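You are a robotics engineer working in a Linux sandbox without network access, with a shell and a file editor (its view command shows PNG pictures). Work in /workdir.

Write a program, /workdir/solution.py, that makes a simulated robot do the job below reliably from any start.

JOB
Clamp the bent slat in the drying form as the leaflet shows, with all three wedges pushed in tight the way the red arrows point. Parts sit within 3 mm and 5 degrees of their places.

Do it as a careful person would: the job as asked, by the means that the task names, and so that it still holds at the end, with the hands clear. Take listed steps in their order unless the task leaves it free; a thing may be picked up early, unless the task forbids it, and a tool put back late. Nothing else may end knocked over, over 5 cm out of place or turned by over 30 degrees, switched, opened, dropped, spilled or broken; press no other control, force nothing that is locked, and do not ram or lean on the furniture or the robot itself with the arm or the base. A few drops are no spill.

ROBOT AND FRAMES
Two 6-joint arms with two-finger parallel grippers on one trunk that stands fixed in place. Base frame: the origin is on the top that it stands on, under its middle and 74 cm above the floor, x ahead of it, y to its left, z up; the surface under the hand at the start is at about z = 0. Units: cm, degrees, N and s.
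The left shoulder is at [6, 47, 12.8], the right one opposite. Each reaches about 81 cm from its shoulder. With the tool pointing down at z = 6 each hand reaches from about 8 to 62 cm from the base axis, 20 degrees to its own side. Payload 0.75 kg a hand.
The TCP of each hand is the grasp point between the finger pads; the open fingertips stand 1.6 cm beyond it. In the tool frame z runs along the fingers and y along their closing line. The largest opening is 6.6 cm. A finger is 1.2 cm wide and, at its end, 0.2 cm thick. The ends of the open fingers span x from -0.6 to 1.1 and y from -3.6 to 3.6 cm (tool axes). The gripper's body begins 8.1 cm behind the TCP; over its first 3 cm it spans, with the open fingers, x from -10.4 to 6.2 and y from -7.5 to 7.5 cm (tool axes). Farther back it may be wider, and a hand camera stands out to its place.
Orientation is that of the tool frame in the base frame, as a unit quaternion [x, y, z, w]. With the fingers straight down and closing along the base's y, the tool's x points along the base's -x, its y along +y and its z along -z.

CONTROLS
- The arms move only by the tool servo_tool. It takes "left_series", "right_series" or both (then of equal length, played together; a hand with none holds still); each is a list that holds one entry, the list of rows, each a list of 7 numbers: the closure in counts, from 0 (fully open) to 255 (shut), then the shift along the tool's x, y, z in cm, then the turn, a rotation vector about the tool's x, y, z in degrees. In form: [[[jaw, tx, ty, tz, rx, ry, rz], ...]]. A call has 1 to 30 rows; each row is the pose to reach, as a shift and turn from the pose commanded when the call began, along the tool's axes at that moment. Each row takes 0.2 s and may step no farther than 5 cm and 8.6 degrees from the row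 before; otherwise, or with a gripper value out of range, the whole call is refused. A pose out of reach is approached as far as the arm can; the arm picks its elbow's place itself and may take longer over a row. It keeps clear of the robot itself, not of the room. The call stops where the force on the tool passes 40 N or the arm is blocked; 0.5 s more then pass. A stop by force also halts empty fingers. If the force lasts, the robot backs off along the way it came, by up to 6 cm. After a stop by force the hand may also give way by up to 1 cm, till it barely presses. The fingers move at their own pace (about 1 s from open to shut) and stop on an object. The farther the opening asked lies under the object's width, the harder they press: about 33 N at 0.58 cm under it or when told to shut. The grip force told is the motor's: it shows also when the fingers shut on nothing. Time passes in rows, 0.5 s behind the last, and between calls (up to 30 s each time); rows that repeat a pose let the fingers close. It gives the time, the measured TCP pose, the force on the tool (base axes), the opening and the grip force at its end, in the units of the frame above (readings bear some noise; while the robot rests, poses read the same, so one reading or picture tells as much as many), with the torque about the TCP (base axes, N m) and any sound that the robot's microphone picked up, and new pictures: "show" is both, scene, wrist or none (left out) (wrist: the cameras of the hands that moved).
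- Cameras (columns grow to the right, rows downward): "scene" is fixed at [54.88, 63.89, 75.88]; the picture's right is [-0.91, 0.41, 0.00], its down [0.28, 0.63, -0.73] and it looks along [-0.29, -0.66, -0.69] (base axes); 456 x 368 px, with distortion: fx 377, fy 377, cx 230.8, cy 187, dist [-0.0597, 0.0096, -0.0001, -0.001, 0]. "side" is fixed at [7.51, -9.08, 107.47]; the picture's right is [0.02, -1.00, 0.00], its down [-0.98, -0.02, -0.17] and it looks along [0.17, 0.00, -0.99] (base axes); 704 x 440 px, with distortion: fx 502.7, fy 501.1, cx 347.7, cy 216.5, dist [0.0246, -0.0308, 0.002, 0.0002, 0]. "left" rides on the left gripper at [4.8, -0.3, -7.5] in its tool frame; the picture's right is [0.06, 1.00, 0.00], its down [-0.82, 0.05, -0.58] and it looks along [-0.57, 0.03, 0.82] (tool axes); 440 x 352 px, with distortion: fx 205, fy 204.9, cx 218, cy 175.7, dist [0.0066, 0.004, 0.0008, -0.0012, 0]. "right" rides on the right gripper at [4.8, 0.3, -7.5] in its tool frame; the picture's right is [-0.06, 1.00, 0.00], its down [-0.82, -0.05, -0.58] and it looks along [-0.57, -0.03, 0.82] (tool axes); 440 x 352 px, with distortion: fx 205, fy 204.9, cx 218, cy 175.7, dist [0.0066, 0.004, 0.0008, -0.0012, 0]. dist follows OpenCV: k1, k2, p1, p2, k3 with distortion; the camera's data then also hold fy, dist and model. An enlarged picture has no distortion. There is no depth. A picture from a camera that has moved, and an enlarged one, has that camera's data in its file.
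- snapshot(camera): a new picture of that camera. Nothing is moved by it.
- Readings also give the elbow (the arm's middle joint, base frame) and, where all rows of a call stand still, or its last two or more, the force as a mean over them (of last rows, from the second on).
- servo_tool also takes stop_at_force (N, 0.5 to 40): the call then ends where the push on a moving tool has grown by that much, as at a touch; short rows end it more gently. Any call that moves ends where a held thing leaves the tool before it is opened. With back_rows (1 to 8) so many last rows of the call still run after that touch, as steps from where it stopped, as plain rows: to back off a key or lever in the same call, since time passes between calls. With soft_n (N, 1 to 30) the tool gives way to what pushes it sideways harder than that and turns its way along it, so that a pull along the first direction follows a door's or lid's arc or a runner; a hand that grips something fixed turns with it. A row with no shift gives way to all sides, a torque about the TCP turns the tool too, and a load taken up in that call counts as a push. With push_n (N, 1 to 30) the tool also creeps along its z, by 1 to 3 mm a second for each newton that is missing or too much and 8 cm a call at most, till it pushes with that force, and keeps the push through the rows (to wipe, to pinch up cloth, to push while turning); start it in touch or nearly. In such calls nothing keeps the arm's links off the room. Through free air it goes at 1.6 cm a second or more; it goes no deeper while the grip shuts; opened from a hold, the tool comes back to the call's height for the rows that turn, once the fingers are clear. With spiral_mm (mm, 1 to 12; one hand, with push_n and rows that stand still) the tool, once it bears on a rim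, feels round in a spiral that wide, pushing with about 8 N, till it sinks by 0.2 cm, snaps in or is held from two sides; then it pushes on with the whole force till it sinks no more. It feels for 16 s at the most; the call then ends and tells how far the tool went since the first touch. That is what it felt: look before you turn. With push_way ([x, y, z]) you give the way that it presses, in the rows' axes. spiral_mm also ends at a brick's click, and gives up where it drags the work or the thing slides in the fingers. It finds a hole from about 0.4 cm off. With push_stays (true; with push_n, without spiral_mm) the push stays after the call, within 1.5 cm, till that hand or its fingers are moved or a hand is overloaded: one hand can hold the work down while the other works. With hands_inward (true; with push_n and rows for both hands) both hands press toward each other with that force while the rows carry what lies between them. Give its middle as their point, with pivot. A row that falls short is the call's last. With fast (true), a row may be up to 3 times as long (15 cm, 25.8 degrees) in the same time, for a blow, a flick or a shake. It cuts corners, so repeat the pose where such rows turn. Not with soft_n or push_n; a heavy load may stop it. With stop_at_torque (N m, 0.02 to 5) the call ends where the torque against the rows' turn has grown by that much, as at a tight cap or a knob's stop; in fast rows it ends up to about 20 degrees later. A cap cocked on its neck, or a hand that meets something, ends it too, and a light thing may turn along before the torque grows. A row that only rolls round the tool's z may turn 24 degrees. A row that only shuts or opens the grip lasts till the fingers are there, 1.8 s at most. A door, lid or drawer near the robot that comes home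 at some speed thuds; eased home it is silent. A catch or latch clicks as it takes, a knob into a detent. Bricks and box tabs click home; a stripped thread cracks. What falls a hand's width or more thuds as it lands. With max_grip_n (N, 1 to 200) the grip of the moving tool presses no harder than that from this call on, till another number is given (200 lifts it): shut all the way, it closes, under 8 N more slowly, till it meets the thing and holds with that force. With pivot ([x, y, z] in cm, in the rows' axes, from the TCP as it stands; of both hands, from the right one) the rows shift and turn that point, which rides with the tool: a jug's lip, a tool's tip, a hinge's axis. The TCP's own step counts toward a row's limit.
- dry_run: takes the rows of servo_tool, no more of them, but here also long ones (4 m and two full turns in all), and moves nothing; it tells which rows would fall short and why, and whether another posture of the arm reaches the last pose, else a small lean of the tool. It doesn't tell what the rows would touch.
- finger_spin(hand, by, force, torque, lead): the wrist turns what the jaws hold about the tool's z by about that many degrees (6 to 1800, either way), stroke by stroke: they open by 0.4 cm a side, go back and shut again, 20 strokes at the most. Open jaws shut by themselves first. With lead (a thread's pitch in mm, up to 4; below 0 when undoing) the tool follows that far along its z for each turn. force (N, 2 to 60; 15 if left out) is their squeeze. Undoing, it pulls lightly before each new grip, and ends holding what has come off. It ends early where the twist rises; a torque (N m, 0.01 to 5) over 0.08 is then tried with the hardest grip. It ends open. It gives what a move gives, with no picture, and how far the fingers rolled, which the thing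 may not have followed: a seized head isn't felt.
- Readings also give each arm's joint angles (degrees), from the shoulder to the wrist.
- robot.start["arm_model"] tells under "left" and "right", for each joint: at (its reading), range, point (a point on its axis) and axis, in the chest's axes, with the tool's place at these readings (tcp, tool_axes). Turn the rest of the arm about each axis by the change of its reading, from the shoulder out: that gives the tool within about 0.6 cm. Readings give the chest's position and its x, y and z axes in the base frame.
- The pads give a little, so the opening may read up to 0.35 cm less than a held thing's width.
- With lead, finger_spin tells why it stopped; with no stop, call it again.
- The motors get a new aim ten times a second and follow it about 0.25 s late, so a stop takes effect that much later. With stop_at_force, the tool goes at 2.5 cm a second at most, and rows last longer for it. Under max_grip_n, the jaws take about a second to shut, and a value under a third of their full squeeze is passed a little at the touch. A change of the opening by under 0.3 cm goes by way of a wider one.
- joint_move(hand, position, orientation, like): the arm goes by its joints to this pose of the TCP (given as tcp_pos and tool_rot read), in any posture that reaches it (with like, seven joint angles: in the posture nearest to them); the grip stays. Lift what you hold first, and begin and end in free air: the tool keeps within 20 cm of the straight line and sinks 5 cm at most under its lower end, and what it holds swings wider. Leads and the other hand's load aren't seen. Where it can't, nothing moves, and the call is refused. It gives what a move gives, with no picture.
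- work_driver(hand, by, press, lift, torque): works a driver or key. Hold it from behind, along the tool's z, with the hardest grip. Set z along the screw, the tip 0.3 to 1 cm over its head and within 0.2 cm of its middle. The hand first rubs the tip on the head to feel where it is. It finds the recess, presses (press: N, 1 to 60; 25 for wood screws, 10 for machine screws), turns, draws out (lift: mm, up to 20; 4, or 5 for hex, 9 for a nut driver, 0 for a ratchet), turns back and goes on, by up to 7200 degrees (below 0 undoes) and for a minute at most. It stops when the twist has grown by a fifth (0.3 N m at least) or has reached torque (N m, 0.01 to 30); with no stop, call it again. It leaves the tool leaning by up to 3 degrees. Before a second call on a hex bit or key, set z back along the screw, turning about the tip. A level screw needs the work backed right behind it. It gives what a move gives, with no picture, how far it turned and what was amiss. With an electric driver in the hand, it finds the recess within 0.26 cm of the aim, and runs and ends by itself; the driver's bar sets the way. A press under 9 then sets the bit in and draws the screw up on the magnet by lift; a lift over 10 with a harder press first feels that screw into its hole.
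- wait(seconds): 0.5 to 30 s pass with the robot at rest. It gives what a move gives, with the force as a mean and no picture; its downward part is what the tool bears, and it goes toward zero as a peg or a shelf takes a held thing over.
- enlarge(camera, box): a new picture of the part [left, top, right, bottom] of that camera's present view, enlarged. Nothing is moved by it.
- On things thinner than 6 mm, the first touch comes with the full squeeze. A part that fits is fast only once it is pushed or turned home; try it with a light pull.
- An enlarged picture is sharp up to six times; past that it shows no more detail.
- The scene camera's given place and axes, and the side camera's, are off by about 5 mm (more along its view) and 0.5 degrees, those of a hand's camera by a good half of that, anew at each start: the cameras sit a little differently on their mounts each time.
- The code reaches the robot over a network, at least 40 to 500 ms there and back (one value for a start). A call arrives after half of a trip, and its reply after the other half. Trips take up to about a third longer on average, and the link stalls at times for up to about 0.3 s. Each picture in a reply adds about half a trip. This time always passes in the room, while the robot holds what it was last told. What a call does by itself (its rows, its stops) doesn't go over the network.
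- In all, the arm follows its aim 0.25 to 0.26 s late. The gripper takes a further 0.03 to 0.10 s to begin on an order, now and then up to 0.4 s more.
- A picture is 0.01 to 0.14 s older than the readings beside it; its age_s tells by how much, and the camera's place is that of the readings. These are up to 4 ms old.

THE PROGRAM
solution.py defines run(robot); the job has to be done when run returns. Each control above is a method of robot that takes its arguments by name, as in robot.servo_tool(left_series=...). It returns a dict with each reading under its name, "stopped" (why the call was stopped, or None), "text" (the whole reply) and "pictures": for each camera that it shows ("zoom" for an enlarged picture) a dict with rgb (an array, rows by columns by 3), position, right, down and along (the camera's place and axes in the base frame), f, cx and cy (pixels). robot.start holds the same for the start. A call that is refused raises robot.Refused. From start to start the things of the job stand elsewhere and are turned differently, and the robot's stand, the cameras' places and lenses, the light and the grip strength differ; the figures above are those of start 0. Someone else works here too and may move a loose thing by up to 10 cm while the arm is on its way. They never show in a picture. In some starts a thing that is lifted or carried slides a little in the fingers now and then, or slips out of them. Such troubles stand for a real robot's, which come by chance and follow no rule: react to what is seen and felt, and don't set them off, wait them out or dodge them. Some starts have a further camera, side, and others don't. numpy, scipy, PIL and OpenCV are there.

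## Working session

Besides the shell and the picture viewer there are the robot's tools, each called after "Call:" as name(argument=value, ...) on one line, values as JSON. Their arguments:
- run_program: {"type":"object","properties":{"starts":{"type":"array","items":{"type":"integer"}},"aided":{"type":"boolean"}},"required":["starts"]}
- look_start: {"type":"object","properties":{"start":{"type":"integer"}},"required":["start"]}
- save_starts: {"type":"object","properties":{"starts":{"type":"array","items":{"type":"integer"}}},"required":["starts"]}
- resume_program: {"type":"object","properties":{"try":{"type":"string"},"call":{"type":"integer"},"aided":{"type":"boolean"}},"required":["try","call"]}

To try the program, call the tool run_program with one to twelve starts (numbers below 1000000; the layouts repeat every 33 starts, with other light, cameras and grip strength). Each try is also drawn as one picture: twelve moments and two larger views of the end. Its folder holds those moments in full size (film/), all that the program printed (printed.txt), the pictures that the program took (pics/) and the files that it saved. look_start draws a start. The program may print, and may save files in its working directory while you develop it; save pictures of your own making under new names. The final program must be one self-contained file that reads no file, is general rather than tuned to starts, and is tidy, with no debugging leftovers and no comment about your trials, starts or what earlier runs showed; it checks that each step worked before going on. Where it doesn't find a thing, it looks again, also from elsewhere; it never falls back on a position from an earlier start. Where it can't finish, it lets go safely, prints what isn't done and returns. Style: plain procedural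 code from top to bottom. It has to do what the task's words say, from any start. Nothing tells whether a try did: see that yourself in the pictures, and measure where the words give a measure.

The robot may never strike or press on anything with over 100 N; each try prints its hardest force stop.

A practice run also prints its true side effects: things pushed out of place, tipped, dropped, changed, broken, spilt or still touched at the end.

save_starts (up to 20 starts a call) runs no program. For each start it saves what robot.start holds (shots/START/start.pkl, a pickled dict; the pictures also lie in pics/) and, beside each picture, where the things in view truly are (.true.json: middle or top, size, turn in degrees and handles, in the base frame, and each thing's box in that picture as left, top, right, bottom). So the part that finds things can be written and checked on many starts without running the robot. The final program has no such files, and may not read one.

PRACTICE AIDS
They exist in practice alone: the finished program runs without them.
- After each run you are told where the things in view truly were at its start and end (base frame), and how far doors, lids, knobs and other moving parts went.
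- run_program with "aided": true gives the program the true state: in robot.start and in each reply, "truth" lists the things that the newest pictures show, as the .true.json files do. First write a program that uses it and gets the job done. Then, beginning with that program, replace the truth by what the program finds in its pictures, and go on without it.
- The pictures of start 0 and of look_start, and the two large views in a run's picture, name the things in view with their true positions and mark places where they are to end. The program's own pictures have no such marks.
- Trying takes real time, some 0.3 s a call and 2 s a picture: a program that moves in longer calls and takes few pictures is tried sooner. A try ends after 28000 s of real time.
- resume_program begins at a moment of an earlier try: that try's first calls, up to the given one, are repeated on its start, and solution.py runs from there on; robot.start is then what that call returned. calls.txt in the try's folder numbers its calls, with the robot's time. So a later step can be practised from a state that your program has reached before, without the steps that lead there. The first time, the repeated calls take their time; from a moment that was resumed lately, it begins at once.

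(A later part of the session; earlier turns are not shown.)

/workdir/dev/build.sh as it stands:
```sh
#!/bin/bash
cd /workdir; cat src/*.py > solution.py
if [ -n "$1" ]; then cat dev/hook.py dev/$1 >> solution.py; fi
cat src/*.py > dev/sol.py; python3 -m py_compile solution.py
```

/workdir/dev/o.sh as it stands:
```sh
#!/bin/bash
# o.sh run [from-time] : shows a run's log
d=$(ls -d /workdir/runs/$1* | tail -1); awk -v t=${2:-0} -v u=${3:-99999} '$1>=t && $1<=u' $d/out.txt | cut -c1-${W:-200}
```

Call:
run_program(starts=[27,60,93], aided=true)

```text
start 27: the program ran to its end; ended at 953 s after 620 calls; force stops 0; side effects: none; picture: runs/046_start27/film.png
truly, at the start (base frame, cm): bent slat middle [19.4, 23.4, 2.6], turned 172.0 degrees; curved clamping block middle [34.8, 36.5, 1.5], turned 19.0 degrees; bench dog middle [4.6, -26.4, 1.2], turned -101.0 degrees; wedge middle [51.7, -31.4, 2.1], turned 174.0 degrees; bench dog middle [37.2, -28.3, 3.8], turned 2.0 degrees; wedge middle [-0.9, -30.0, 2.1], turned 35.0 degrees; bench dog middle [34.2, -23.1, 3.8], turned -159.0 degrees; wedge middle [6.8, -17.6, 2.1], turned 82.0 degrees; round peg middle [37.0, 64.0, 2.3], turned -90.0 degrees; narrow slat middle [29.7, 64.7, 1.0], turned -3.0 degrees; wide splat middle [21.2, 64.7, 1.0], turned -1.0 degrees; peg stand middle [37.0, 66.5, 0.9], turned -90.0 degrees; round peg middle [37.0, 69.0, 2.3], turned -90.0 degrees; dog stand middle [18.4, -27.7, 1.3], turned -101.0 degrees
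truly, at the end (base frame, cm): bent slat middle [26.5, -1.7, 5.4], turned -90.0 degrees; curved clamping block middle [25.0, -1.4, 4.3], turned -90.0 degrees; bench dog middle [21.0, -12.5, 4.6], turned 101.0 degrees; wedge middle [21.4, -1.3, 4.9], turned -96.0 degrees; bench dog middle [19.3, -1.2, 4.6], turned -90.0 degrees; wedge middle [23.1, 9.2, 4.9], turned -114.0 degrees; bench dog middle [21.1, 9.9, 4.6], turned 97.0 degrees; wedge middle [23.0, -11.9, 4.9], turned -78.0 degrees; dog stand middle [18.4, -27.7, 1.3], turned -101.0 degrees; round peg middle [37.0, 64.0, 2.3], turned -90.0 degrees; narrow slat middle [29.7, 64.7, 1.0], turned -3.0 degrees; wide splat middle [21.2, 64.7, 1.0], turned -1.0 degrees; peg stand middle [37.0, 66.5, 0.9], turned -90.0 degrees; round peg middle [37.0, 69.0, 2.3], turned -90.0 degrees
the slat is clamped

start 60: the program ran to its end; ended at 1033 s after 638 calls; force stops 0; side effects: none; picture: runs/046_start60/film.png
truly, at the start (base frame, cm): bent slat middle [19.4, 23.4, 2.6], turned 172.0 degrees; curved clamping block middle [34.8, 36.5, 1.5], turned 19.0 degrees; bench dog middle [4.6, -26.4, 1.2], turned -101.0 degrees; wedge middle [51.7, -31.4, 2.1], turned 174.0 degrees; bench dog middle [37.2, -28.3, 3.8], turned 2.0 degrees; wedge middle [-0.9, -30.0, 2.1], turned 35.0 degrees; bench dog middle [34.2, -23.1, 3.8], turned -159.0 degrees; wedge middle [6.8, -17.6, 2.1], turned 82.0 degrees; leaflet middle [50.2, -3.6, 13.3], turned -90.0 degrees; dog stand middle [18.4, -27.7, 1.3], turned -101.0 degrees
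truly, at the end (base frame, cm): bent slat middle [26.5, -1.3, 5.4], turned -90.0 degrees; curved clamping block middle [25.0, -1.3, 4.3], turned -90.0 degrees; bench dog middle [21.0, -12.4, 4.6], turned 104.0 degrees; wedge middle [21.4, -1.3, 4.9], turned -96.0 degrees; bench dog middle [21.1, 10.0, 4.6], turned -26.0 degrees; wedge middle [23.1, 9.3, 4.9], turned -114.0 degrees; bench dog middle [19.3, -1.2, 4.6], turned 59.0 degrees; wedge middle [23.0, -11.8, 4.9], turned -78.0 degrees; dog stand middle [18.4, -27.7, 1.3], turned -101.0 degrees; narrow slat middle [29.7, 64.7, 1.0], turned -3.0 degrees; wide splat middle [21.2, 64.7, 1.0], turned -1.0 degrees; peg stand middle [37.0, 66.5, 0.9], turned -90.0 degrees
the slat is clamped

start 93: the program ran to its end; ended at 1226 s after 676 calls; force stops 0; side effects: none; picture: runs/046_start93/film.png
truly, at the start (base frame, cm): bent slat middle [19.4, 23.4, 2.6], turned 172.0 degrees; curved clamping block middle [34.8, 36.5, 1.5], turned 19.0 degrees; bench dog middle [4.6, -26.4, 1.2], turned -101.0 degrees; wedge middle [51.7, -31.4, 2.1], turned 174.0 degrees; bench dog middle [37.2, -28.3, 3.8], turned 2.0 degrees; wedge middle [-0.9, -30.0, 2.1], turned 35.0 degrees; bench dog middle [34.2, -23.1, 3.8], turned -159.0 degrees; wedge middle [6.8, -17.6, 2.1], turned 82.0 degrees; round peg middle [37.0, 64.0, 2.3], turned -90.0 degrees; dog stand middle [18.4, -27.7, 1.3], turned -101.0 degrees; peg stand middle [37.0, 66.5, 0.9], turned -90.0 degrees; narrow slat middle [29.7, 64.7, 1.0], turned -3.0 degrees; round peg middle [37.0, 69.0, 2.3], turned -90.0 degrees; wide splat middle [21.2, 64.7, 1.0], turned -1.0 degrees; narrow slat middle [12.5, 64.7, 1.0], turned 2.0 degrees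; leaflet middle [50.2, -3.6, 13.3], turned -90.0 degrees
truly, at the end (base frame, cm): bent slat middle [26.5, -1.5, 5.4], turned -90.0 degrees; curved clamping block middle [25.0, -1.3, 4.3], turned -90.0 degrees; bench dog middle [21.0, -12.5, 4.6], turned 103.0 degrees; wedge middle [21.4, -1.3, 4.9], turned -96.0 degrees; bench dog middle [21.1, 9.9, 4.6], turned -25.0 degrees; wedge middle [23.1, 9.2, 4.9], turned -114.0 degrees; bench dog middle [19.3, -1.2, 4.6], turned 98.0 degrees; wedge middle [23.0, -11.9, 4.9], turned -78.0 degrees; dog stand middle [18.4, -27.7, 1.3], turned -101.0 degrees; narrow slat middle [29.7, 64.7, 1.0], turned -3.0 degrees; wide splat middle [21.2, 64.7, 1.0], turned -1.0 degrees; peg stand middle [37.0, 66.5, 0.9], turned -90.0 degrees; narrow slat middle [12.5, 64.7, 1.0], turned 2.0 degrees
trouble: the wedge isn't in the fingers as it should be
the slat is clamped
```

View /workdir/runs/046_start27/film.png

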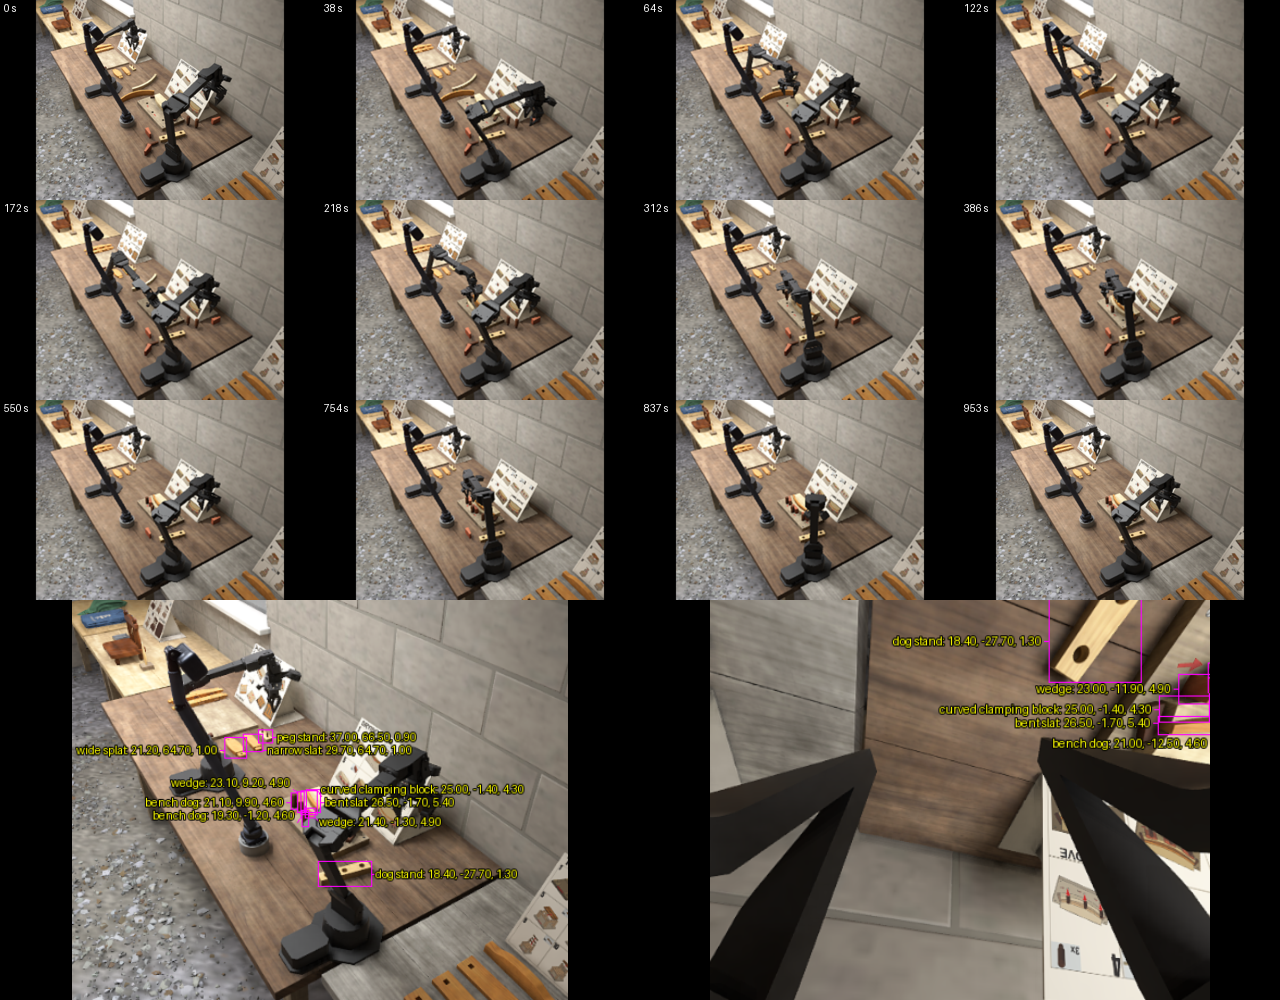

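```bash
cd /workdir && grep -n -i -E "wedge|trouble" runs/046_start93/out.txt | cut -c1-220 | head -80
```

```text
4:  90.8   search wedge [2, 6, 7, 8] ['[  5.97 -17.81   2.01] yaw -97.8 tilt 0.3 t0.83', '[ 50.95 -31.49   1.8 ] yaw -5.8 tilt 0.3 t0.82', '[ -1.75 -30.16   1.9 ] yaw 22.3 tilt 0.1 t0.55'] cpu 3.8
119: 566.1 STEP wedge 0
120: 566.1   plan wedge [  5.97 -17.81   2.01] cost 7.9 left 3 True cpu 1.1
121: 566.1   plan wedge [ 50.95 -31.49   1.8 ] cost 8.3 right 4 True cpu 1.4
122: 566.1   plan wedge [ -1.75 -30.16   1.9 ] cost 3.4 right 4 True cpu 1.1
123: 566.1  PICK wedge right [ -3.38 -30.83   4.62] yaw -157.7 tilt 15.9 -> [20.97  5.86  7.51] yaw -113.5 tilt 16.0
124: 577.5    lies wedge True v[76] share 0.54 n 49 ['0.38', '0.33', '0.99', '0.99', '0.45'] change [   0.28   -0.02    0.12    0.11   -0.11 -167.01]
125: 577.5  pick wedge False opening 6.58
126: 577.5   plan wedge [  5.97 -17.81   2.01] cost 7.9 left 3 True cpu 0.9
127: 577.5   plan wedge [ 50.95 -31.49   1.8 ] cost 8.3 right 4 True cpu 1.5
128: 577.5   plan wedge [ -1.48 -30.07   2.02] cost 3.2 right 4 True cpu 1.1
129: 577.5  PICK wedge right [ -0.04 -29.05   4.74] yaw 35.3 tilt 16.0 -> [20.97  5.86  7.51] yaw -113.5 tilt 16.0
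130: 593.7    lies wedge True v[78] share 0.97 n 87  change [ 0.29  0.07  0.1   0.06 -0.03 -0.43]
131: 598.4    lies wedge True v[80] share 1.00 n 90  change [ 0.03  0.01  0.02 -0.    0.03 -0.08]
133: 608.1 PRINT trouble: the wedge isn't in the fingers as it should be
135: 628.2   search wedge [81, 82] ['[ -0.57 -29.67   1.97] yaw -144.3 tilt 0.1 t0.75'] cpu 0.7
156: 664.0 STEP wedge 0
157: 664.0   plan wedge [  5.97 -17.81   2.01] cost 7.9 left 3 True cpu 1.0
158: 664.0   plan wedge [ 50.95 -31.49   1.8 ] cost 8.3 right 4 True cpu 1.5
159: 664.0   plan wedge [ -0.57 -29.67   1.97] cost 3.2 right 4 True cpu 0.9
160: 664.0  PICK wedge right [  0.87 -28.64   4.7 ] yaw 35.7 tilt 16.1 -> [20.97  5.86  7.51] yaw -113.5 tilt 16.0
161: 678.4    lies wedge True v[92] share 0.98 n 88  change [ 0.1   0.09  0.14  0.06  0.01 -0.16]
162: 683.0    lies wedge True v[94] share 1.00 n 90  change [-0.    0.02  0.01  0.01  0.03 -0.1 ]
164: 691.7  pick wedge True opening 2.11
171: 741.5    lies wedge True v[98] share 1.00 n 86  change [-0.1  -0.05 -0.03 -0.2  -0.1  -0.1 ]
175: 747.0    lies wedge True v[100] share 0.99 n 73  change [-0.   -0.02 -0.02 -0.45  0.05 -0.09]
179: 747.0  push wedge left [19.73  3.34  5.73] yaw 76.4 tilt 21.8 length 1.83
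182: 780.4  PUSHED wedge from 0.00 to 1.53 went 1.560
185: 787.1    lies wedge True v[102] share 1.00 n 87  change [ 0.14 -0.08 -0.02  0.37  0.02 -0.44]
189: 792.6    lies wedge True v[104] share 1.00 n 85  change [ 0.02 -0.03  0.   -0.3  -0.11  0.31]
194: 818.4  PUSHED wedge from 1.56 to 1.68 went 1.669
197: 825.1    lies wedge True v[106] share 1.00 n 88  change [-0.02  0.01 -0.01  0.39  0.07 -0.23]
201: 830.6    lies wedge True v[108] share 1.00 n 86  change [ 0.01 -0.01  0.   -0.31  0.06  0.16]
205: 830.6 STEP wedge 1
206: 830.6   plan wedge [  5.97 -17.81   2.01] cost inf None None True cpu 0.6
207: 830.6   plan wedge [ 50.95 -31.49   1.8 ] cost 6.5 right 6 True cpu 0.9
208: 830.6  PICK wedge right [ 49.59 -31.71   4.41] yaw 174.2 tilt 19.8 -> [20.36 -4.44  7.47] yaw -95.6 tilt 0.0
209: 843.8    lies wedge True v[110] share 0.95 n 119  change [ 0.06  0.12 -0.07 -0.09  0.14 -0.06]
210: 848.6    lies wedge True v[112] share 0.95 n 119  change [ 0.01 -0.01  0.   -0.11  0.1  -0.14]
212: 858.2  pick wedge True opening 2.16
219: 905.0    lies wedge True v[116] share 1.00 n 81  change [ 0.05 -0.02 -0.04  0.21 -0.08  0.73]
223: 909.9    lies wedge True v[118] share 1.00 n 88  change [-0.02 -0.03 -0.03 -0.27  0.11 -0.27]
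227: 909.9  push wedge right [20.25 -7.04  5.86] yaw -89.9 tilt 25.0 length 1.66
229: 940.1  PUSHED wedge from 0.00 to 1.36 went 1.377
232: 946.9    lies wedge True v[120] share 1.00 n 86  change [ 0.16 -0.11 -0.02  0.02  0.08 -0.69]
236: 951.8    lies wedge True v[122] share 1.00 n 87  change [-0.02 -0.03 -0.01  0.06  0.03  0.08]
241: 979.1  PUSHED wedge from 1.38 to 1.53 went 1.528
244: 985.9    lies wedge True v[124] share 1.00 n 87  change [ 0.05  0.02 -0.01  0.16 -0.03 -0.24]
248: 991.0    lies wedge True v[126] share 1.00 n 88  change [-0.01 -0.03 -0.   -0.17  0.05  0.09]
252: 991.0 STEP wedge 2
253: 991.0   plan wedge [  5.97 -17.81   2.01] cost 1.8 right 19 True cpu 0.9
254: 991.0  PICK wedge right [  6.27 -15.76   4.69] yaw -97.8 tilt 0.3 -> [ 23.05 -15.6    7.47] yaw 102.3 tilt 0.0
255:1001.0    lies wedge True v[128] share 1.00 n 54  change [-0.05 -0.01  0.11  0.    0.   -0.16]
256:1005.7    lies wedge True v[130] share 0.98 n 53  change [ 0.09  0.    0.05  0.   -0.   -0.21]
258:1014.3  pick wedge True opening 2.13
266:1056.8    lies wedge True v[134] share 1.00 n 91  change [ 0.37 -0.09 -0.05 -0.1   0.11 -0.54]
270:1061.7    lies wedge True v[136] share 0.99 n 84  change [ 0.   -0.01 -0.03  0.37 -0.1   0.31]
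274:1061.7  push wedge right [ 23.68 -17.51   5.74] yaw 108.0 tilt 16.0 length 1.25
276:1089.7  PUSHED wedge from 0.00 to 0.95 went 0.947
279:1096.5    lies wedge True v[138] share 0.99 n 87  change [ 0.09 -0.05 -0.03  0.1   0.09 -0.2 ]
283:1101.4    lies wedge True v[140] share 1.00 n 88  change [ 0.02  0.   -0.01  0.17 -0.03  0.1 ]
288:1127.2  PUSHED wedge from 0.95 to 1.14 went 1.162
291:1134.0    lies wedge True v[142] share 1.00 n 88  change [-0.04 -0.01 -0.02  0.    0.04 -0.01]
295:1139.8    lies wedge True v[144] share 0.99 n 86  change [ 0.02 -0.03  0.01 -0.42 -0.01 -0.06]
319:1171.5 STEP wedge 0
321:1183.7    lies wedge True v[154] share 0.99 n 87  change [-0.    0.02 -0.    0.33 -0.04 -0.26]
325:1189.4    lies wedge True v[156] share 1.00 n 86  change [ 0.01 -0.02 -0.   -0.33  0.08  0.22]
329:1189.4 STEP wedge 1
331:1194.9    lies wedge True v[158] share 0.99 n 87  change [-0.    0.   -0.01  0.1  -0.03 -0.02]
335:1200.2    lies wedge True v[160] share 0.99 n 86  change [ 0.02  0.03 -0.01  0.1  -0.04 -0.01]
339:1200.2 STEP wedge 2
341:1211.4    lies wedge True v[162] share 1.00 n 88  change [ 0.    0.02 -0.    0.33 -0.03  0.07]
345:1217.2    lies wedge True v[164] share 1.00 n 87  change [-0.01 -0.02  0.01 -0.38  0.01 -0.06]
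```

```bash
cd /workdir && W=230 dev/o.sh 046_start93 590 665; echo; W=230 dev/o.sh 046_start93 830 870; cat src/60_handling.py
```

```text
 593.7    lies wedge True v[78] share 0.97 n 87  change [ 0.29  0.07  0.1   0.06 -0.03 -0.43]
 598.4    lies wedge True v[80] share 1.00 n 90  change [ 0.03  0.01  0.02 -0.    0.03 -0.08]
 604.4     feel right beyond 0 left [-0.04  0.05  0.06] F [0.2, 1.4, 3.1]
 608.1 PRINT trouble: the wedge isn't in the fingers as it should be
 608.1  let go right [-0.  0.  0.  0. -0.  0.] F [0.0, -0.3, -3.2]
 628.2   search wedge [81, 82] ['[ -0.57 -29.67   1.97] yaw -144.3 tilt 0.1 t0.75'] cpu 0.7
 628.2 STEP slat None
 635.5    form v[83] share 0.89 n 180 [-0.06  0.02 -0.03  0.02  0.04  0.  ]
 635.5    lies slat True v[83] share 0.98 n 126  change [-0.1  -0.01  0.08 -0.   -0.32  0.04]
 635.5  ERROR slat None [-0.1  -0.01  0.08 -0.   -0.32  0.04]
 635.5 STEP block None
 647.1    form v[84] share 0.98 n 163 [ 0.01  0.    0.02 -0.07  0.14 -0.02]
 647.1    lies block True v[84] share 0.97 n 169  change [-0.12  0.23 -0.04  0.   -0.01 -0.38]
 647.1  ERROR block None [-0.12  0.23 -0.04  0.   -0.01 -0.38]
 647.1 STEP dog 0
 653.4    form v[85] share 0.90 n 95 [-0.03 -0.03  0.1  -0.19  0.   -0.07]
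 653.4    lies dog True v[86] share 0.97 n 73  change [-0.    0.09 -0.04  0.25  0.28 -0.12]
 653.4  ERROR dog 0 [-0.    0.09 -0.04  0.25  0.28 -0.  ]
 653.4 STEP dog 1
 658.7    form v[87] share 0.93 n 115 [ 0.    0.02  0.03 -0.04 -0.03 -0.04]
 658.7    lies dog True v[88] share 1.00 n 79  change [ 0.04  0.07 -0.12 -0.18  0.42 -0.57]
 658.7  ERROR dog 1 [ 0.04  0.07 -0.12 -0.18  0.42 -0.  ]
 658.7 STEP dog 2
 664.0    form v[89] share 0.92 n 173 [-0.02  0.04 -0.    0.06  0.01  0.02]
 664.0    lies dog True v[90] share 1.00 n 48  change [ 0.04  0.   -0.19 -0.    0.06  0.  ]
 664.0  ERROR dog 2 [ 0.04  0.   -0.19 -0.    0.06  0.  ]
 664.0 STEP wedge 0
 664.0   plan wedge [  5.97 -17.81   2.01] cost 7.9 left 3 True cpu 1.0
 664.0   plan wedge [ 50.95 -31.49   1.8 ] cost 8.3 right 4 True cpu 1.5
 664.0   plan wedge [ -0.57 -29.67   1.97] cost 3.2 right 4 True cpu 0.9
 664.0  PICK wedge right [  0.87 -28.64   4.7 ] yaw 35.7 tilt 16.1 -> [20.97  5.86  7.51] yaw -113.5 tilt 16.0

 830.6    form v[107] share 0.90 n 178 [ 0.09 -0.02  0.09 -0.05 -0.08  0.11]
 830.6    lies wedge True v[108] share 1.00 n 86  change [ 0.01 -0.01  0.   -0.31  0.06  0.16]
 830.6    lies dog True v[108] share 0.96 n 73  change [ 0.03  0.02  0.01 -0.17  0.11  0.26]
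 830.6   offset 0 -0.104 left w [-0.    0.01 -0.07 -0.5  -0.02 -0.4 ] d [ 0.05  0.03 -0.04 -0.02  0.44] view -78
 830.6  EXCESS 0 -0.020
 830.6 STEP wedge 1
 830.6   plan wedge [  5.97 -17.81   2.01] cost inf None None True cpu 0.6
 830.6   plan wedge [ 50.95 -31.49   1.8 ] cost 6.5 right 6 True cpu 0.9
 830.6  PICK wedge right [ 49.59 -31.71   4.41] yaw 174.2 tilt 19.8 -> [20.36 -4.44  7.47] yaw -95.6 tilt 0.0
 843.8    lies wedge True v[110] share 0.95 n 119  change [ 0.06  0.12 -0.07 -0.09  0.14 -0.06]
 848.6    lies wedge True v[112] share 0.95 n 119  change [ 0.01 -0.01  0.   -0.11  0.1  -0.14]
 854.5     feel right beyond 0 left [-0.03 -0.02  0.03] F [1.0, 0.9, 2.3]
 858.2  pick wedge True opening 2.16


# ---------------------------------------------------------------- keeping track of the parts

SURVEY = {"right": [(16, -20, 29, 70, 15), (18, -24, 29, 130, 5), (25, -33, 30, 30, 12), (24, -52, 30, -20, 10),
                    (38, -46, 30, 0, 0), (42, -32, 30, 0, 0), (38, -17, 29, 10, 0)],
          "left": [(36, 12, 29, -20, 0), (40, 32, 30, 0, 0), (24, 36, 30, -10, 10), (20, 18, 29, -50, 15)]}
LOOK_ALIKES = {"slat": [pose(rot_x(180)), along_arc(2.5), along_arc(-2.5)], "block": [along_arc(2.5), along_arc(-2.5)],
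               "dog": [pose(rot_y(180)), shift(0, 0, 1.6), shift(0, 0, -1.6)],
               "wedge": [shift(x, 0, 0) for x in (1.4, -1.4)]
               + [pose(rot_z(180 + k * WEDGE_ANGLE)) for k in (0, 2, -2)]}


def take_over(hand):
    """Gets the other arm out of this one's way."""
    park(OTHER[hand])


def nearest_hands(spot):
    return sorted(SHOULDER, key=lambda hand: norm(tool_pose(hand)[:2, 3] - spot[:2]))


def patch_around(spot, radius):
    return np.c_[circle(spot[:2], radius, 8), np.full(8, spot[2])]


def look_at(points, distance, unlike=(), skip=(), facing=None):
    hand, tool = plan_look(points, distance, nearest_hands(points.mean(0)), unlike, skip, facing)
    take_over(hand)
    set_jaw(hand, FULL_OPENING)
    travel(hand, tool)
    return look(hand)


def survey(hand):
    take_over(hand)
    set_jaw(hand, FULL_OPENING)
    views = [look_from(hand, pose(pointing_down(yaw, tilt), position)) for *position, yaw, tilt in SURVEY[hand]]
    return [view for view in views if view]


def others_than(thing):
    return [other for other in WORLD["things"]
            if other is not thing and not any(other is held for held in WORLD["held"].values())]


def look_for(thing, radius=14, tries=3):
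    """Seeks a part around where it was last known, from one side after another; tells whether it was found."""
    views, spot = [], thing["pose"][:3, 3] * [1, 1, 0]
    spot[2] = support_height(spot) + 1.5
    for _ in range(tries):
        views.append(look_at(patch_around(spot, radius / 2), 36 if thing["kind"] in BANDS else 29,
                             [view["tool"] for view in views], [thing]))
        found = search(views, thing["kind"], 1, spot, radius, others_than(thing), True) if len(views) > 1 else []
        if found and found[0]["trust"] > 0.36:
            thing.update(found[0])
            return True
    return False


def forget(thing):
    WORLD["things"] = [other for other in WORLD["things"] if other is not thing]


def missing_kinds():
    return [kind for kind, count in NEEDED.items()
            for _ in range(count - sum(thing["kind"] == kind for thing in WORLD["things"]))]


def take_stock(views):
    """Finds the parts that aren't known, with more looks at doubtful ones and for missing ones."""
    spots = [np.array([x, y, 2.0]) for x, y in ((50, -14), (52, -38), (20, -52), (8, -12), (32, -27), (48, 6), (14, 8),
                                                (12, -30), (36, -52), (42, 38), (20, 26), (34, -5))]
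    while True:
        doubtful = []
        for kind in dict.fromkeys(missing_kinds()):
            found = search(views, kind, missing_kinds().count(kind), known=WORLD["things"])
            WORLD["things"] += found
            doubtful += [thing for thing in found if thing["trust"] < 0.36]
        for thing in doubtful:
            if not look_for(thing, 5, 2):
                forget(thing)
        missing = [kind for kind in missing_kinds() if kind != "stand"]
        if not missing or not spots:
            return
        for spot in spots[:6]:
            try:
                views = views + [look_at(patch_around(spot, 5), 27)]
            except Trouble as trouble:
                print("a look was left out:", trouble)
        spots = spots[6:]


def find_again(thing):
    thing["lost"] = False
    if not look_for(thing):
        forget(thing)
        take_stock(survey("right") + survey("left"))


def lies_as_known(views, thing, reach, height_spread=0.15):
    """Refines a part's pose from near views, trying it end for end and slid along too; false where it isn't there."""
    spread = [0.5, 0.5, height_spread, thing["loose"], thing["loose"], 4]
    placed, share = measure(views, thing, spread, reach)
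    if share < 0.85:
        other = max((measure(views, {**thing, "pose": thing["pose"] @ change}, spread, reach)
                     for change in LOOK_ALIKES[thing["kind"]]), key=lambda fit: fit[1])
        placed, share = other if other[1] > share + 0.15 else (placed, share)
    merit, area = rate_poses(evidence(views, thing["kind"], (), placed[:3, 3], 15), thing["kind"], placed[None])
    there = share > 0.75 or share > (0.55 if thing["kind"] in BANDS else 0.7) and merit[0] > 0.05 * area[0]
    if there:
        thing["pose"] = placed
    return there


def corners_of(thing):
    edges = SHAPES[thing["kind"]]["edges"]
    return apply(thing["pose"], edges[::len(edges) // 40, :3])


def with_close_up(view, *things):
    if things[0]["kind"] in BANDS:
        return [view]
    return [look_closely(view, np.vstack([corners_of(thing) for thing in things])) or view]


def align_on_form(view, expected=np.eye(4)):
    """Sets a view's drift by the form that it shows, or else to what is expected, and gives it."""
    view["drift"] = expected
    to_camera, form = inv(camera_pose(view)), form_pose()
    numbers, _, share, found = fit_edges(
        [view], "form", SHAPES["form"]["edges"], lambda trial, _: to_camera @ form @ twist(trial),
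        np.zeros(6), np.diag(np.square([0.2, 0.2, 0.12, 0.2, 0.2, 0.3])), 0.45, WORLD["things"])
    if share > 0.72 and found > 25:
        view["drift"] = expected @ form @ twist(numbers) @ inv(form)
    return view["drift"]


# ---------------------------------------------------------------- picking up and putting down

def pick_up(thing, plan):
    """Grips and lifts a part; false where it turns out to lie otherwise than the plan assumes."""
    hand, grip, kind = plan["hand"], GRIPS[thing["kind"]][plan["grip"]], thing["kind"]
    twin, planned = inv(thing["pose"]) @ plan["from"], thing["pose"]
    high = clear_of(kind, planned, plan["from"] @ grip["pose"], 4)
    take_over(hand)
    set_jaw(hand, FULL_OPENING if room_cost(hand, high, FULL_OPENING, obstacles()) < 1 else plan["opening"])
    travel(hand, high)
    if not lies_as_known(with_close_up(look(hand), thing), thing, 0.9):
        find_again(thing)
        return False
    change = untwist(inv(planned) @ thing["pose"])
    if norm(change[:3]) > 1.5 or norm(change[3:]) > 12:
        return False
    set_jaw(hand, plan["opening"])
    move(hand, clear_of(kind, thing["pose"], thing["pose"] @ twin @ grip["pose"]))
    if not lies_as_known(with_close_up(look(hand), thing), thing, 0.4):
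        move(hand, above(tool_pose(hand), 4))
        find_again(thing)
        return False
    tool = thing["pose"] @ twin @ grip["pose"]
    settle(hand, clear_of(kind, thing["pose"], tool), 0.15)
    if feel_down(hand, tool, 0, 0.8, way_out(tool)) > 0.55 or settle(hand, tool, 0.12, tries=3) > 0.5:
        WORLD["shunned"].append((hand, tool))
        thing["lost"] = True
        raise Trouble(f"the fingers don't get round the {kind}")
    offset = untwist(inv(tool_pose(hand)) @ tool)
    set_jaw(hand, 0)
    thing["pose"] = thing["pose"] @ twin
    thing["in_hand"] = twist(offset * [1, 0, 1, 0, 1, 0]) @ inv(grip["pose"])
    thing.update(width=grip["width"], came_from=thing["pose"])
    WORLD["held"][hand] = thing
    check_hold(hand)
    move(hand, above(tool_pose(hand), 3.5), 1.5)
    check_hold(hand)
    return True


def check_hold(hand):
    thing = WORLD["held"][hand]
    if not -0.75 < opening(hand) - thing["width"] < 0.5:
        raise Trouble(f"the {thing['kind']} isn't in the fingers as it should be")


def measure_in_hand(hand):
    """Sees how the part now sits in the fingers, where it may have slid down or swung; gives the view."""
    thing, view = WORLD["held"][hand], look(hand)
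    check_hold(hand)
    start, tip = thing["in_hand"], shift(FINGERTIP)
    thing["pose"] = tool_pose(hand) @ start
    views, swing = with_close_up(view, thing), 6 if thing["kind"] in BANDS else 12

    def place(trial, seen):
        return tool_in_camera(seen, WORLD["calibration"]) @ tip @ twist(trial) @ inv(tip) @ start

    edges, covariance = SHAPES[thing["kind"]]["edges"], np.diag(np.square([0.3, 0.06, 0.3, 2, 4, 2]))
    priors = [np.r_[-slide * view["tool"][2, :3], 0, angle, 0]
              for slide, angle in itertools.product((0, 0.6, 1.2, 1.8), swing * np.arange(-2, 3))]
    fits = [fit_edges(views, thing["kind"], edges, place, prior, covariance, 0.45) for prior in priors]
    numbers, _, share, found = max(fits, key=lambda fit: fit[2] * fit[3] ** 0.5 * (1 - 0.05 * norm(fit[0][:3])))
    if share < 0.68 or found < 15:
        raise Trouble(f"the {thing['kind']} can't be made out in the hand")
    thing["in_hand"] = tip @ twist(numbers) @ inv(tip) @ start
    thing["pose"] = tool_pose(hand) @ thing["in_hand"]
    return view


def tool_for(hand, placed):
    return placed @ inv(WORLD["held"][hand]["in_hand"])


def carry_over(hand, placed, height):
    """Brings the held part over a pose, and corrects for how it sits in the hand and how the form is seen."""
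    travel(hand, above(tool_for(hand, placed), height))
    drift = align_on_form(measure_in_hand(hand))
    move(hand, above(tool_for(hand, drift @ placed), height))
    return drift


def lower(hand, placed, tolerance, point=(0, 0, 0), step=1.2):
    """Moves the held part to a pose in free air, exact to a tolerance at one of its points."""
    tool = tool_for(hand, placed)
    if move(hand, tool, step)["stopped"]:
        raise Trouble(f"the {WORLD['held'][hand]['kind']} met something on its way down")
    settle(hand, tool, tolerance, apply(WORLD["held"][hand]["in_hand"], point), 4)
    check_hold(hand)


def sinks_to(hand, placed, beyond, allowed):
    """Lowers the held part by feel and tells whether it gets there; if it stops early, it may have slid in the hand."""
    if feel_down(hand, tool_for(hand, placed), beyond) < allowed:
        return True
    measure_in_hand(hand)
    return feel_down(hand, tool_for(hand, placed), beyond) < allowed


def touch_down(hand, placed, beyond=0.25):
    """Lowers the held part till it rests, which has to be about at this pose."""
    if not sinks_to(hand, placed, beyond, 0.9):
        raise Trouble(f"the {WORLD['held'][hand]['kind']} comes to rest too high")
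    check_hold(hand)


def let_go(hand, placed):
    """Opens the fingers a little and draws them up and off; gives the part, now taken to be at that pose.

    From a leaning band they draw back first, since it rests on the lower finger.
    """
    thing, tool = WORLD["held"].pop(hand), tool_pose(hand)
    thing["pose"], thing["loose"] = placed, 1.0
    set_jaw(hand, thing["width"] + 0.7)
    if abs(tool[2, 1]) > 0.6:
        thing["pose"] = stood_up(thing["kind"], placed)
        move(hand, above(tool, 0.3, 6), 0.5, False)
        tool = tool_pose(hand)
    height = clearing_height(thing["kind"], placed, tool)
    drive(hand, straight(tool, above(tool, height), 1.2) + straight(above(tool, height), above(tool, height, 4), 2))
    return thing


def put_down(hand, placed):
    """Stands the held part in an open place; gives the part."""
    aim = carry_over(hand, placed, 4.5) @ placed
    lower(hand, above(aim, 1.2), 0.12)
    touch_down(hand, aim)
    return let_go(hand, placed)


def withdraw(hand):
    """Raises a hand that is among the parts."""
    if tool_pose(hand)[2, 3] < 15:
        move(hand, above(tool_pose(hand), 6), 1.2, False)


def empty_hand(hand):
    """Puts back what a hand holds, by feel where its seat in the fingers can't be seen; gives that part."""
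    thing = WORLD["held"][hand]
    if opening(hand) > 0.4:
        try:
            withdraw(hand)
            return put_down(hand, thing["came_from"])
        except Trouble as trouble:
            print("the part is put down by feel:", trouble)
    if opening(hand) > 0.4:
        withdraw(hand)
        travel(hand, above(tool_for(hand, thing["came_from"]), 6))
        feel_down(hand, tool_for(hand, thing["came_from"]), 0.25)
    return let_go(hand, tool_pose(hand) @ thing["in_hand"])


# ---------------------------------------------------------------- pushing

def still_there(thing, stance):
    """A last look at a part from over the place where a push begins."""
    hand, tool = stance
    take_over(hand)
    set_jaw(hand, FULL_OPENING)
    travel(hand, above(tool, clearing_height(thing["kind"], thing["pose"], tool) + 2.5))
    view, seen = look(hand), dict(thing)
    align_on_form(view)
    return lies_as_known([view], seen, 0.5) and norm(seen["pose"][:3, 3] - thing["pose"][:3, 3]) < 0.6


def push(thing, stance, direction, start, end):
    """Pushes with shut fingertips from start to end along a direction, counted from the stance, or till the part
    bears; gives how far they got."""
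    hand, tool = stance
    arm = WORLD["arms"][hand]
    behind = shift((start - 0.6) * direction) @ tool
    over = above(behind, clearing_height(thing["kind"], thing["pose"], behind))
    take_over(hand)
    set_jaw(hand, 0)
    travel(hand, over)
    settle(hand, over, 0.2)
    if feel_down(hand, behind, 0, 0.8) > 0.55 or settle(hand, behind, 0.15, tries=3) > 0.6:
        WORLD["shunned"].append((hand, tool))
        raise Trouble(f"the fingers don't get behind the {thing['kind']}")

    def reached():
        return (apply(tool_pose(hand), FINGERTIP) - apply(tool, FINGERTIP)) @ direction

    for reach in np.arange(end - 0.55, start - 0.5, -0.7)[::-1]:
        move(hand, shift(reach * direction) @ tool, 0.4, False)
        if reached() < reach - 0.6:
            break
    strain = 0
    while reached() < end - 0.015 and strain < 0.6:
        before, step = reached(), np.clip(0.55 * (end - reached()), 0.025, 0.2)
        send(hand, [shift(step * direction) @ arm["command"]] * 2)
        strain += max(step - (reached() - before), 0.01)
    went = reached()
    thing["pose"] = shift(max(went - start, 0) * direction) @ thing["pose"]
    behind = shift((went - 0.6) * direction) @ tool
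    move(hand, behind, 1.0, False)
    move(hand, above(behind, 6))
    return went


def shove_clear(thing):
    """Pushes a part that no grip fits round into the open, and finds it there."""
    stance, direction, length = plan_shove(thing)
    if still_there(thing, stance):
        push(thing, stance, direction, 0, length)
    find_again(thing)
```

```bash
cd /workdir && awk '$2>=600 && $2<=610 || $3>=600 && $3<=610' runs/046_start93/calls.txt | cut -c1-260 | head; head -3 runs/046_start93/calls.txt | cut -c1-200; dev/build.sh && awk 'length>120' solution.py | wc -l && grep -n -i -E "open\(|pickle|truth|debug|start [0-9]|trial run|print\(" solution.py; md5sum solution.py; cat src/90_run.py
```

```text
314 600.7 s servo_tool
315 601.9 s servo_tool
316 603.2 s servo_tool
317 604.4 s servo_tool
318 606.3 s servo_tool
319 608.1 s servo_tool
320 610.0 s servo_tool
1 1.0 s joint_move
2 2.9 s servo_tool
3 3.9 s joint_move
0
496:            print("the command stays as estimated:", refusal)
888:        print("a look is taken from another place than meant:", trouble)
1672:                print("a look was left out:", trouble)
1865:            print("the part is put down by feel:", trouble)
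2179:            print(f"the {hand} arm isn't parked:", trouble)
2201:            print("trouble:", trouble)
2208:        print("not done:", ", ".join(names))
2210:        print("the slat is clamped")
e82878805b35edd6e1eefece7c64e26e  solution.py


# ---------------------------------------------------------------- the job
# Places are given in the form's frame. A station is one hole with its arrow, dog and wedge.
# A wedge has taken up the play when its middle is abreast of its dog; driven on, it only levers the dog out.

STEPS = [("slat", None), ("block", None)] + [(kind, station) for kind in ("dog", "wedge") for station in range(3)]
SET_DOWN_GAP = {"slat": 4.3, "block": 3.1}
TIGHT = -0.08


def place_of(kind, station):
    if kind == "slat":
        return shift(ARC_CENTRE - np.mean(SLAT_RADII), 0, BOARD_TOP + SLAT_HEIGHT / 2)
    if kind == "block":
        return shift(ARC_CENTRE - np.mean(BLOCK_RADII), 0, BOARD_TOP + BLOCK_HEIGHT / 2)
    if kind == "dog":
        return shift(*HOLES[station], BOARD_TOP - PIN_LENGTH + DOG_LENGTH / 2)
    return wedge_place(station, 0, 0)


def wedge_place(station, short, gap):
    """A wedge with one face along the block, that far short of tight and that far off the block."""
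    face = station_frame(STATIONS[station], BLOCK_RADII[1] + gap, BOARD_TOP + WEDGE_HEIGHT / 2)
    return face @ shift(0.22 - short, 0.875, 0) @ pose(rot_z(-WEDGE_ANGLE))


def arrow_direction(station):
    return (form_pose() @ station_frame(STATIONS[station], 0))[:3, 0]


def misplacement(thing, station):
    """A part's shift and turn from its place, in that place's axes."""
    local = inv(form_pose() @ place_of(thing["kind"], station)) @ thing["pose"]
    error = min((untwist(local @ twin) for twin in SYMMETRIES[thing["kind"]]), key=lambda error: norm(error[3:]))
    return error * [1, 1, 1, 1, 1, thing["kind"] != "dog"]


def near_place(thing, station):
    """Whether a part is in its place or only wants a push to get there."""
    x, y, z, *tilt, yaw = misplacement(thing, station)
    if thing["kind"] == "dog":
        return np.hypot(x, y) < 0.4 and -0.9 < z < 0.35 and norm(tilt) < 4.5
    if thing["kind"] == "wedge":
        return -4 < x < 1.2 and abs(y) < 0.7 and abs(z) < 0.5 and norm(tilt) < 7 and abs(yaw) < 12
    return -SET_DOWN_GAP[thing["kind"]] - 1.2 < x < 0.5 and abs(y) < min(0.6 - 0.4 * x, 0.95) and abs(z) < 0.5 \
        and norm(tilt) < 4 and abs(yaw) < 7


def occupant(kind, station, among=None):
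    among = WORLD["things"] if among is None else among
    return next((thing for thing in among if thing["kind"] == kind and near_place(thing, station)), None)


def look_on_form(things, unlike=(), facing=None):
    """Measures parts against the form, the first of which has to be seen; gives the view."""
    kind, corners = things[0]["kind"], np.vstack([corners_of(thing) for thing in things])
    view = look_at(corners, 25 if kind in BANDS else 20, unlike, things, facing)
    align_on_form(view)
    views = with_close_up(view, *things)
    for thing in things:
        thing["loose"] = {"dog": 1.5, "wedge": 0.6}.get(thing["kind"], 0.4)
        thing["seen"] = lies_as_known(views, thing, 0.7, 0.3 if kind == "dog" else 0.06)
    return view


def inspect(thing, station):
    """Looks at a part on the form, if need be from a second side, and gives its misplacement."""
    view = look_on_form([thing])
    if not thing["seen"] or not near_place(thing, station):
        look_on_form([thing], [view["tool"]])
    if not thing["seen"] or not near_place(thing, station):
        thing["lost"] = True
        raise Trouble(f"the {thing['kind']} isn't seen at its place")
    return misplacement(thing, station)


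def loose_parts(kind):
    """The parts of a kind that are still to be placed; where some lie on the form, only those."""
    loose = [thing for thing in WORLD["things"]
             if thing["kind"] == kind and not any(near_place(thing, k) for k in range(3))]
    return [thing for thing in loose if support_height(thing["pose"][:3, 3]) > 1] or loose


def fetch(kind, goal):
    """Picks up the handiest loose part of a kind with a grip that suits the goal; gives hand and goal for that grip."""
    for _ in range(10):
        if not loose_parts(kind):
            raise Trouble(f"no {kind} is found")
        plans = [(plan_carry(thing, goal, False), thing) for thing in loose_parts(kind)]
        if min(plan["cost"] for plan, _ in plans) > 14:
            plans = [(plan_carry(thing, goal), thing) for thing in loose_parts(kind)]
        plan, thing = min(plans, key=lambda entry: entry[0]["cost"])
        if plan["cost"] == np.inf:
            shove_clear(thing)
        elif pick_up(thing, plan):
            if plan["final"]:
                return plan["hand"], plan["to"]
            put_down(plan["hand"], plan["to"])
    raise Trouble(f"the {kind} can't be picked up")


def bring_band(kind):
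    """Stands the slat or the block on the board, a little before its place."""
    return put_down(*fetch(kind, form_pose() @ shift(-SET_DOWN_GAP[kind], 0, 0) @ place_of(kind, None)))


def bring_dog(station):
    """Leads a dog's pin into its hole, feeling round where it meets the rim, and lets it drop home."""
    hand, goal = fetch("dog", form_pose() @ place_of("dog", station))
    drift = carry_over(hand, goal, PIN_LENGTH + 3.5)
    move(hand, above(tool_for(hand, drift @ goal), PIN_LENGTH + 2.0))
    for attempt, (x, y) in enumerate(((0, 0), (0, 0), (0.3, 0), (0, 0.3), (-0.3, 0), (0, -0.3))):
        drift = align_on_form(measure_in_hand(hand), drift)
        aim = shift(x, y, 0) @ drift @ goal
        for height in (1.4, 0.9, 0.5):
            lower(hand, above(aim, PIN_LENGTH + height), 0.12 if attempt else np.inf, (0, 0, -DOG_LENGTH / 2), 0.4)
        if sinks_to(hand, above(aim, 0.7), 0, 0.6):
            measure_in_hand(hand)
            if (WORLD["held"][hand]["pose"] - aim)[2, 3] < PIN_LENGTH - 0.4:
                return let_go(hand, goal)
    raise Trouble("the dog's pin doesn't go into its hole")


def bring_wedge(station):
    """Lowers a wedge beside its dog and slides its thin end in between dog and block."""
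    place = form_pose() @ wedge_place(station, 1.7, 0.19)
    hand, goal = fetch("wedge", place)
    entry, thin_end = form_pose() @ wedge_place(station, 4.1, 0.42) @ inv(place) @ goal, (3.2, 0, 0)
    drift = carry_over(hand, entry, 4.5)
    lower(hand, above(drift @ entry, 3.5), 0.1, thin_end)
    touch_down(hand, above(drift @ entry, 0.35), 0)
    lower(hand, above(drift @ entry, 0.35), 0.12, thin_end)
    lower(hand, above(drift @ goal, 0.25), np.inf, step=0.6)
    touch_down(hand, drift @ goal, 0.1)
    return let_go(hand, goal)


def seat_band(thing):
    """Pushes the slat or the block home against what is behind it; tells whether it had to."""
    point = [-np.ptp(SLAT_RADII if thing["kind"] == "slat" else BLOCK_RADII) / 2, 0,
             1.3 - (SLAT_HEIGHT if thing["kind"] == "slat" else BLOCK_HEIGHT) / 2]
    covered = occupant("block", None) if thing["kind"] == "slat" else any(occupant("wedge", k) for k in range(3))
    home, doubted = form_pose() @ place_of(thing["kind"], None), False
    for rounds in range(5):
        error = inspect(thing, None)
        if error[0] > (-0.4 if occupant("dog", 1) else -0.2):
            thing["pose"] = home
        if covered or thing["pose"] is home:
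            return rounds > 0
        spot, direction = apply(thing["pose"], point), form_pose()[:3, 0]
        stance = plan_push(thing, spot, direction, -error[0], nearest_hands(spot))
        doubted = not doubted and not still_there(thing, stance)
        if not doubted:
            push(thing, stance, direction, 0, 0.3 - error[0])
            thing["pose"] = home
    raise Trouble(f"the {thing['kind']} doesn't go home")


def wedge_excess(wedge, station):
    """How far a wedge stands past tight, measured against its dog from two sides."""
    dog, poses, offsets = occupant("dog", station), [], []
    while dog and len(poses) < 4 and (len(offsets) < 2 or len(offsets) < 3 and np.ptp(offsets) > 0.06):
        poses.append(look_on_form([wedge, dog], poses, bearing(arrow_direction(station)) - 90)["tool"])
        if wedge["seen"] and dog["seen"]:
            foot = apply(dog["pose"], [0, 0, PIN_LENGTH - DOG_LENGTH / 2])
            offsets.append((wedge["pose"][:3, 3] - foot) @ arrow_direction(station))
    if not offsets or not near_place(wedge, station):
        wedge["lost"] = True
        raise Trouble("the wedge can't be measured against its dog")
    return np.median(offsets) - TIGHT


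def seat_wedge(wedge, station):
    """Pushes a wedge along its arrow till it is tight, or eases it back from too far; tells whether it had to.

    The first push stops short. Later ones keep its stance and add what the pictures show to be missing.
    """
    way = 0
    for pushes in range(7):
        excess = wedge_excess(wedge, station)
        if abs(excess) < (0.05 if 0 < pushes < 4 else 0.075):
            return pushes > 0
        direction, length = -np.sign(excess) * arrow_direction(station), abs(excess)
        if way != np.sign(excess):
            spot = apply(wedge["pose"], [np.sign(excess) * 3.2, 0, -0.2])
            stance = plan_push(wedge, spot, direction, length, nearest_hands(spot))
            way, went, length = np.sign(excess), 0, length - 0.3
        went = push(wedge, stance, direction, went, went + length)
    raise Trouble("the wedge doesn't come to be tight")


def see_to(kind, station):
    """Does one step of the leaflet or finds it done; tells whether anything had to be moved."""
    thing = occupant(kind, station)
    fresh = thing is None
    if fresh:
        thing = bring_band(kind) if kind in BANDS else bring_dog(station) if kind == "dog" else bring_wedge(station)
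    if kind == "dog":
        thing["pose"] = form_pose() @ place_of(kind, station)
        inspect(thing, station)
        return fresh
    return (seat_band(thing) if kind in BANDS else seat_wedge(thing, station)) or fresh


def recover():
    """Frees the hands after a trouble and finds the parts whose whereabouts are in doubt."""
    for hand in SHOULDER:
        if hand in WORLD["held"]:
            empty_hand(hand)["lost"] = True
        withdraw(hand)
        WORLD["arms"][hand]["in_step"] = False
    for thing in list(WORLD["things"]):
        if thing.get("lost") and any(thing is other for other in WORLD["things"]):
            find_again(thing)


def begin(robot):
    WORLD.clear()
    arms = {hand: {"command": read_pose(hand, robot.start), "bias": np.zeros(6), "jaw": FULL_OPENING, "in_step": False}
            for hand in SHOULDER}
    WORLD.update(robot=robot, reply=robot.start, arms=arms, things=[], held={}, shunned=[],
                 form_found=False, wall=np.inf, table_colours={hand: [] for hand in SHOULDER},
                 calibration=np.r_[30.0, -5.0, np.zeros(26)], covariance=np.diag(CALIBRATION_SPREAD ** 2))
    WORLD["first_views"] = {hand: make_view(hand, robot.start["pictures"][hand], robot.start) for hand in SHOULDER}


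def get_bearings():
    """Calibrates both arms on the form, and finds the leaflet and the parts."""
    views, WORLD["things"] = [], []
    for hand in ("right", "left"):
        take_over(hand)
        views += calibrate(hand)[:1]
        views += survey(hand)
        if hand == "right":
            WORLD["things"].append(find_leaflet(views))
            WORLD["wall"] = apply(WORLD["things"][0]["pose"], [LEAFLET_DEPTH + 2, 0, 0])[0]
        for view in views:
            if view["hand"] == hand:
                calibrate_on_form(view)
    take_stock(views)


def clear_away():
    """Lets go of what is still held and parks both arms."""
    for hand in sorted(SHOULDER, key=lambda hand: hand not in WORLD["held"]):
        try:
            if hand in WORLD["held"]:
                empty_hand(hand)
            withdraw(hand)
            park(hand)
        except Exception as trouble:
            print(f"the {hand} arm isn't parked:", trouble)


def run(robot):
    """Goes through the leaflet's steps till one whole pass finds every part in its place."""
    begin(robot)
    oriented, left_to_do, troubles = False, list(STEPS), []
    for _ in range(14):
        try:
            recover()
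            if not oriented:
                get_bearings()
                oriented = True
            elif set(missing_kinds()) - {"stand"}:
                take_stock(survey("right") + survey("left"))
            left_to_do, moved = list(STEPS), False
            for step in STEPS:
                moved |= see_to(*step)
                left_to_do.remove(step)
            if not moved:
                break
        except Exception as trouble:
            print("trouble:", trouble)
            troubles.append((str(trouble), len(left_to_do)))
            if troubles.count(troubles[-1]) > 3:
                break
    clear_away()
    if left_to_do:
        names = [kind if station is None else f"{kind} {station + 1}" for kind, station in left_to_do]
        print("not done:", ", ".join(names))
    else:
        print("the slat is clamped")
```

```bash
cd /workdir && cp solution.py solution_final_b.py && cp -r src src_ctx10a
```

```text
(no output)
```

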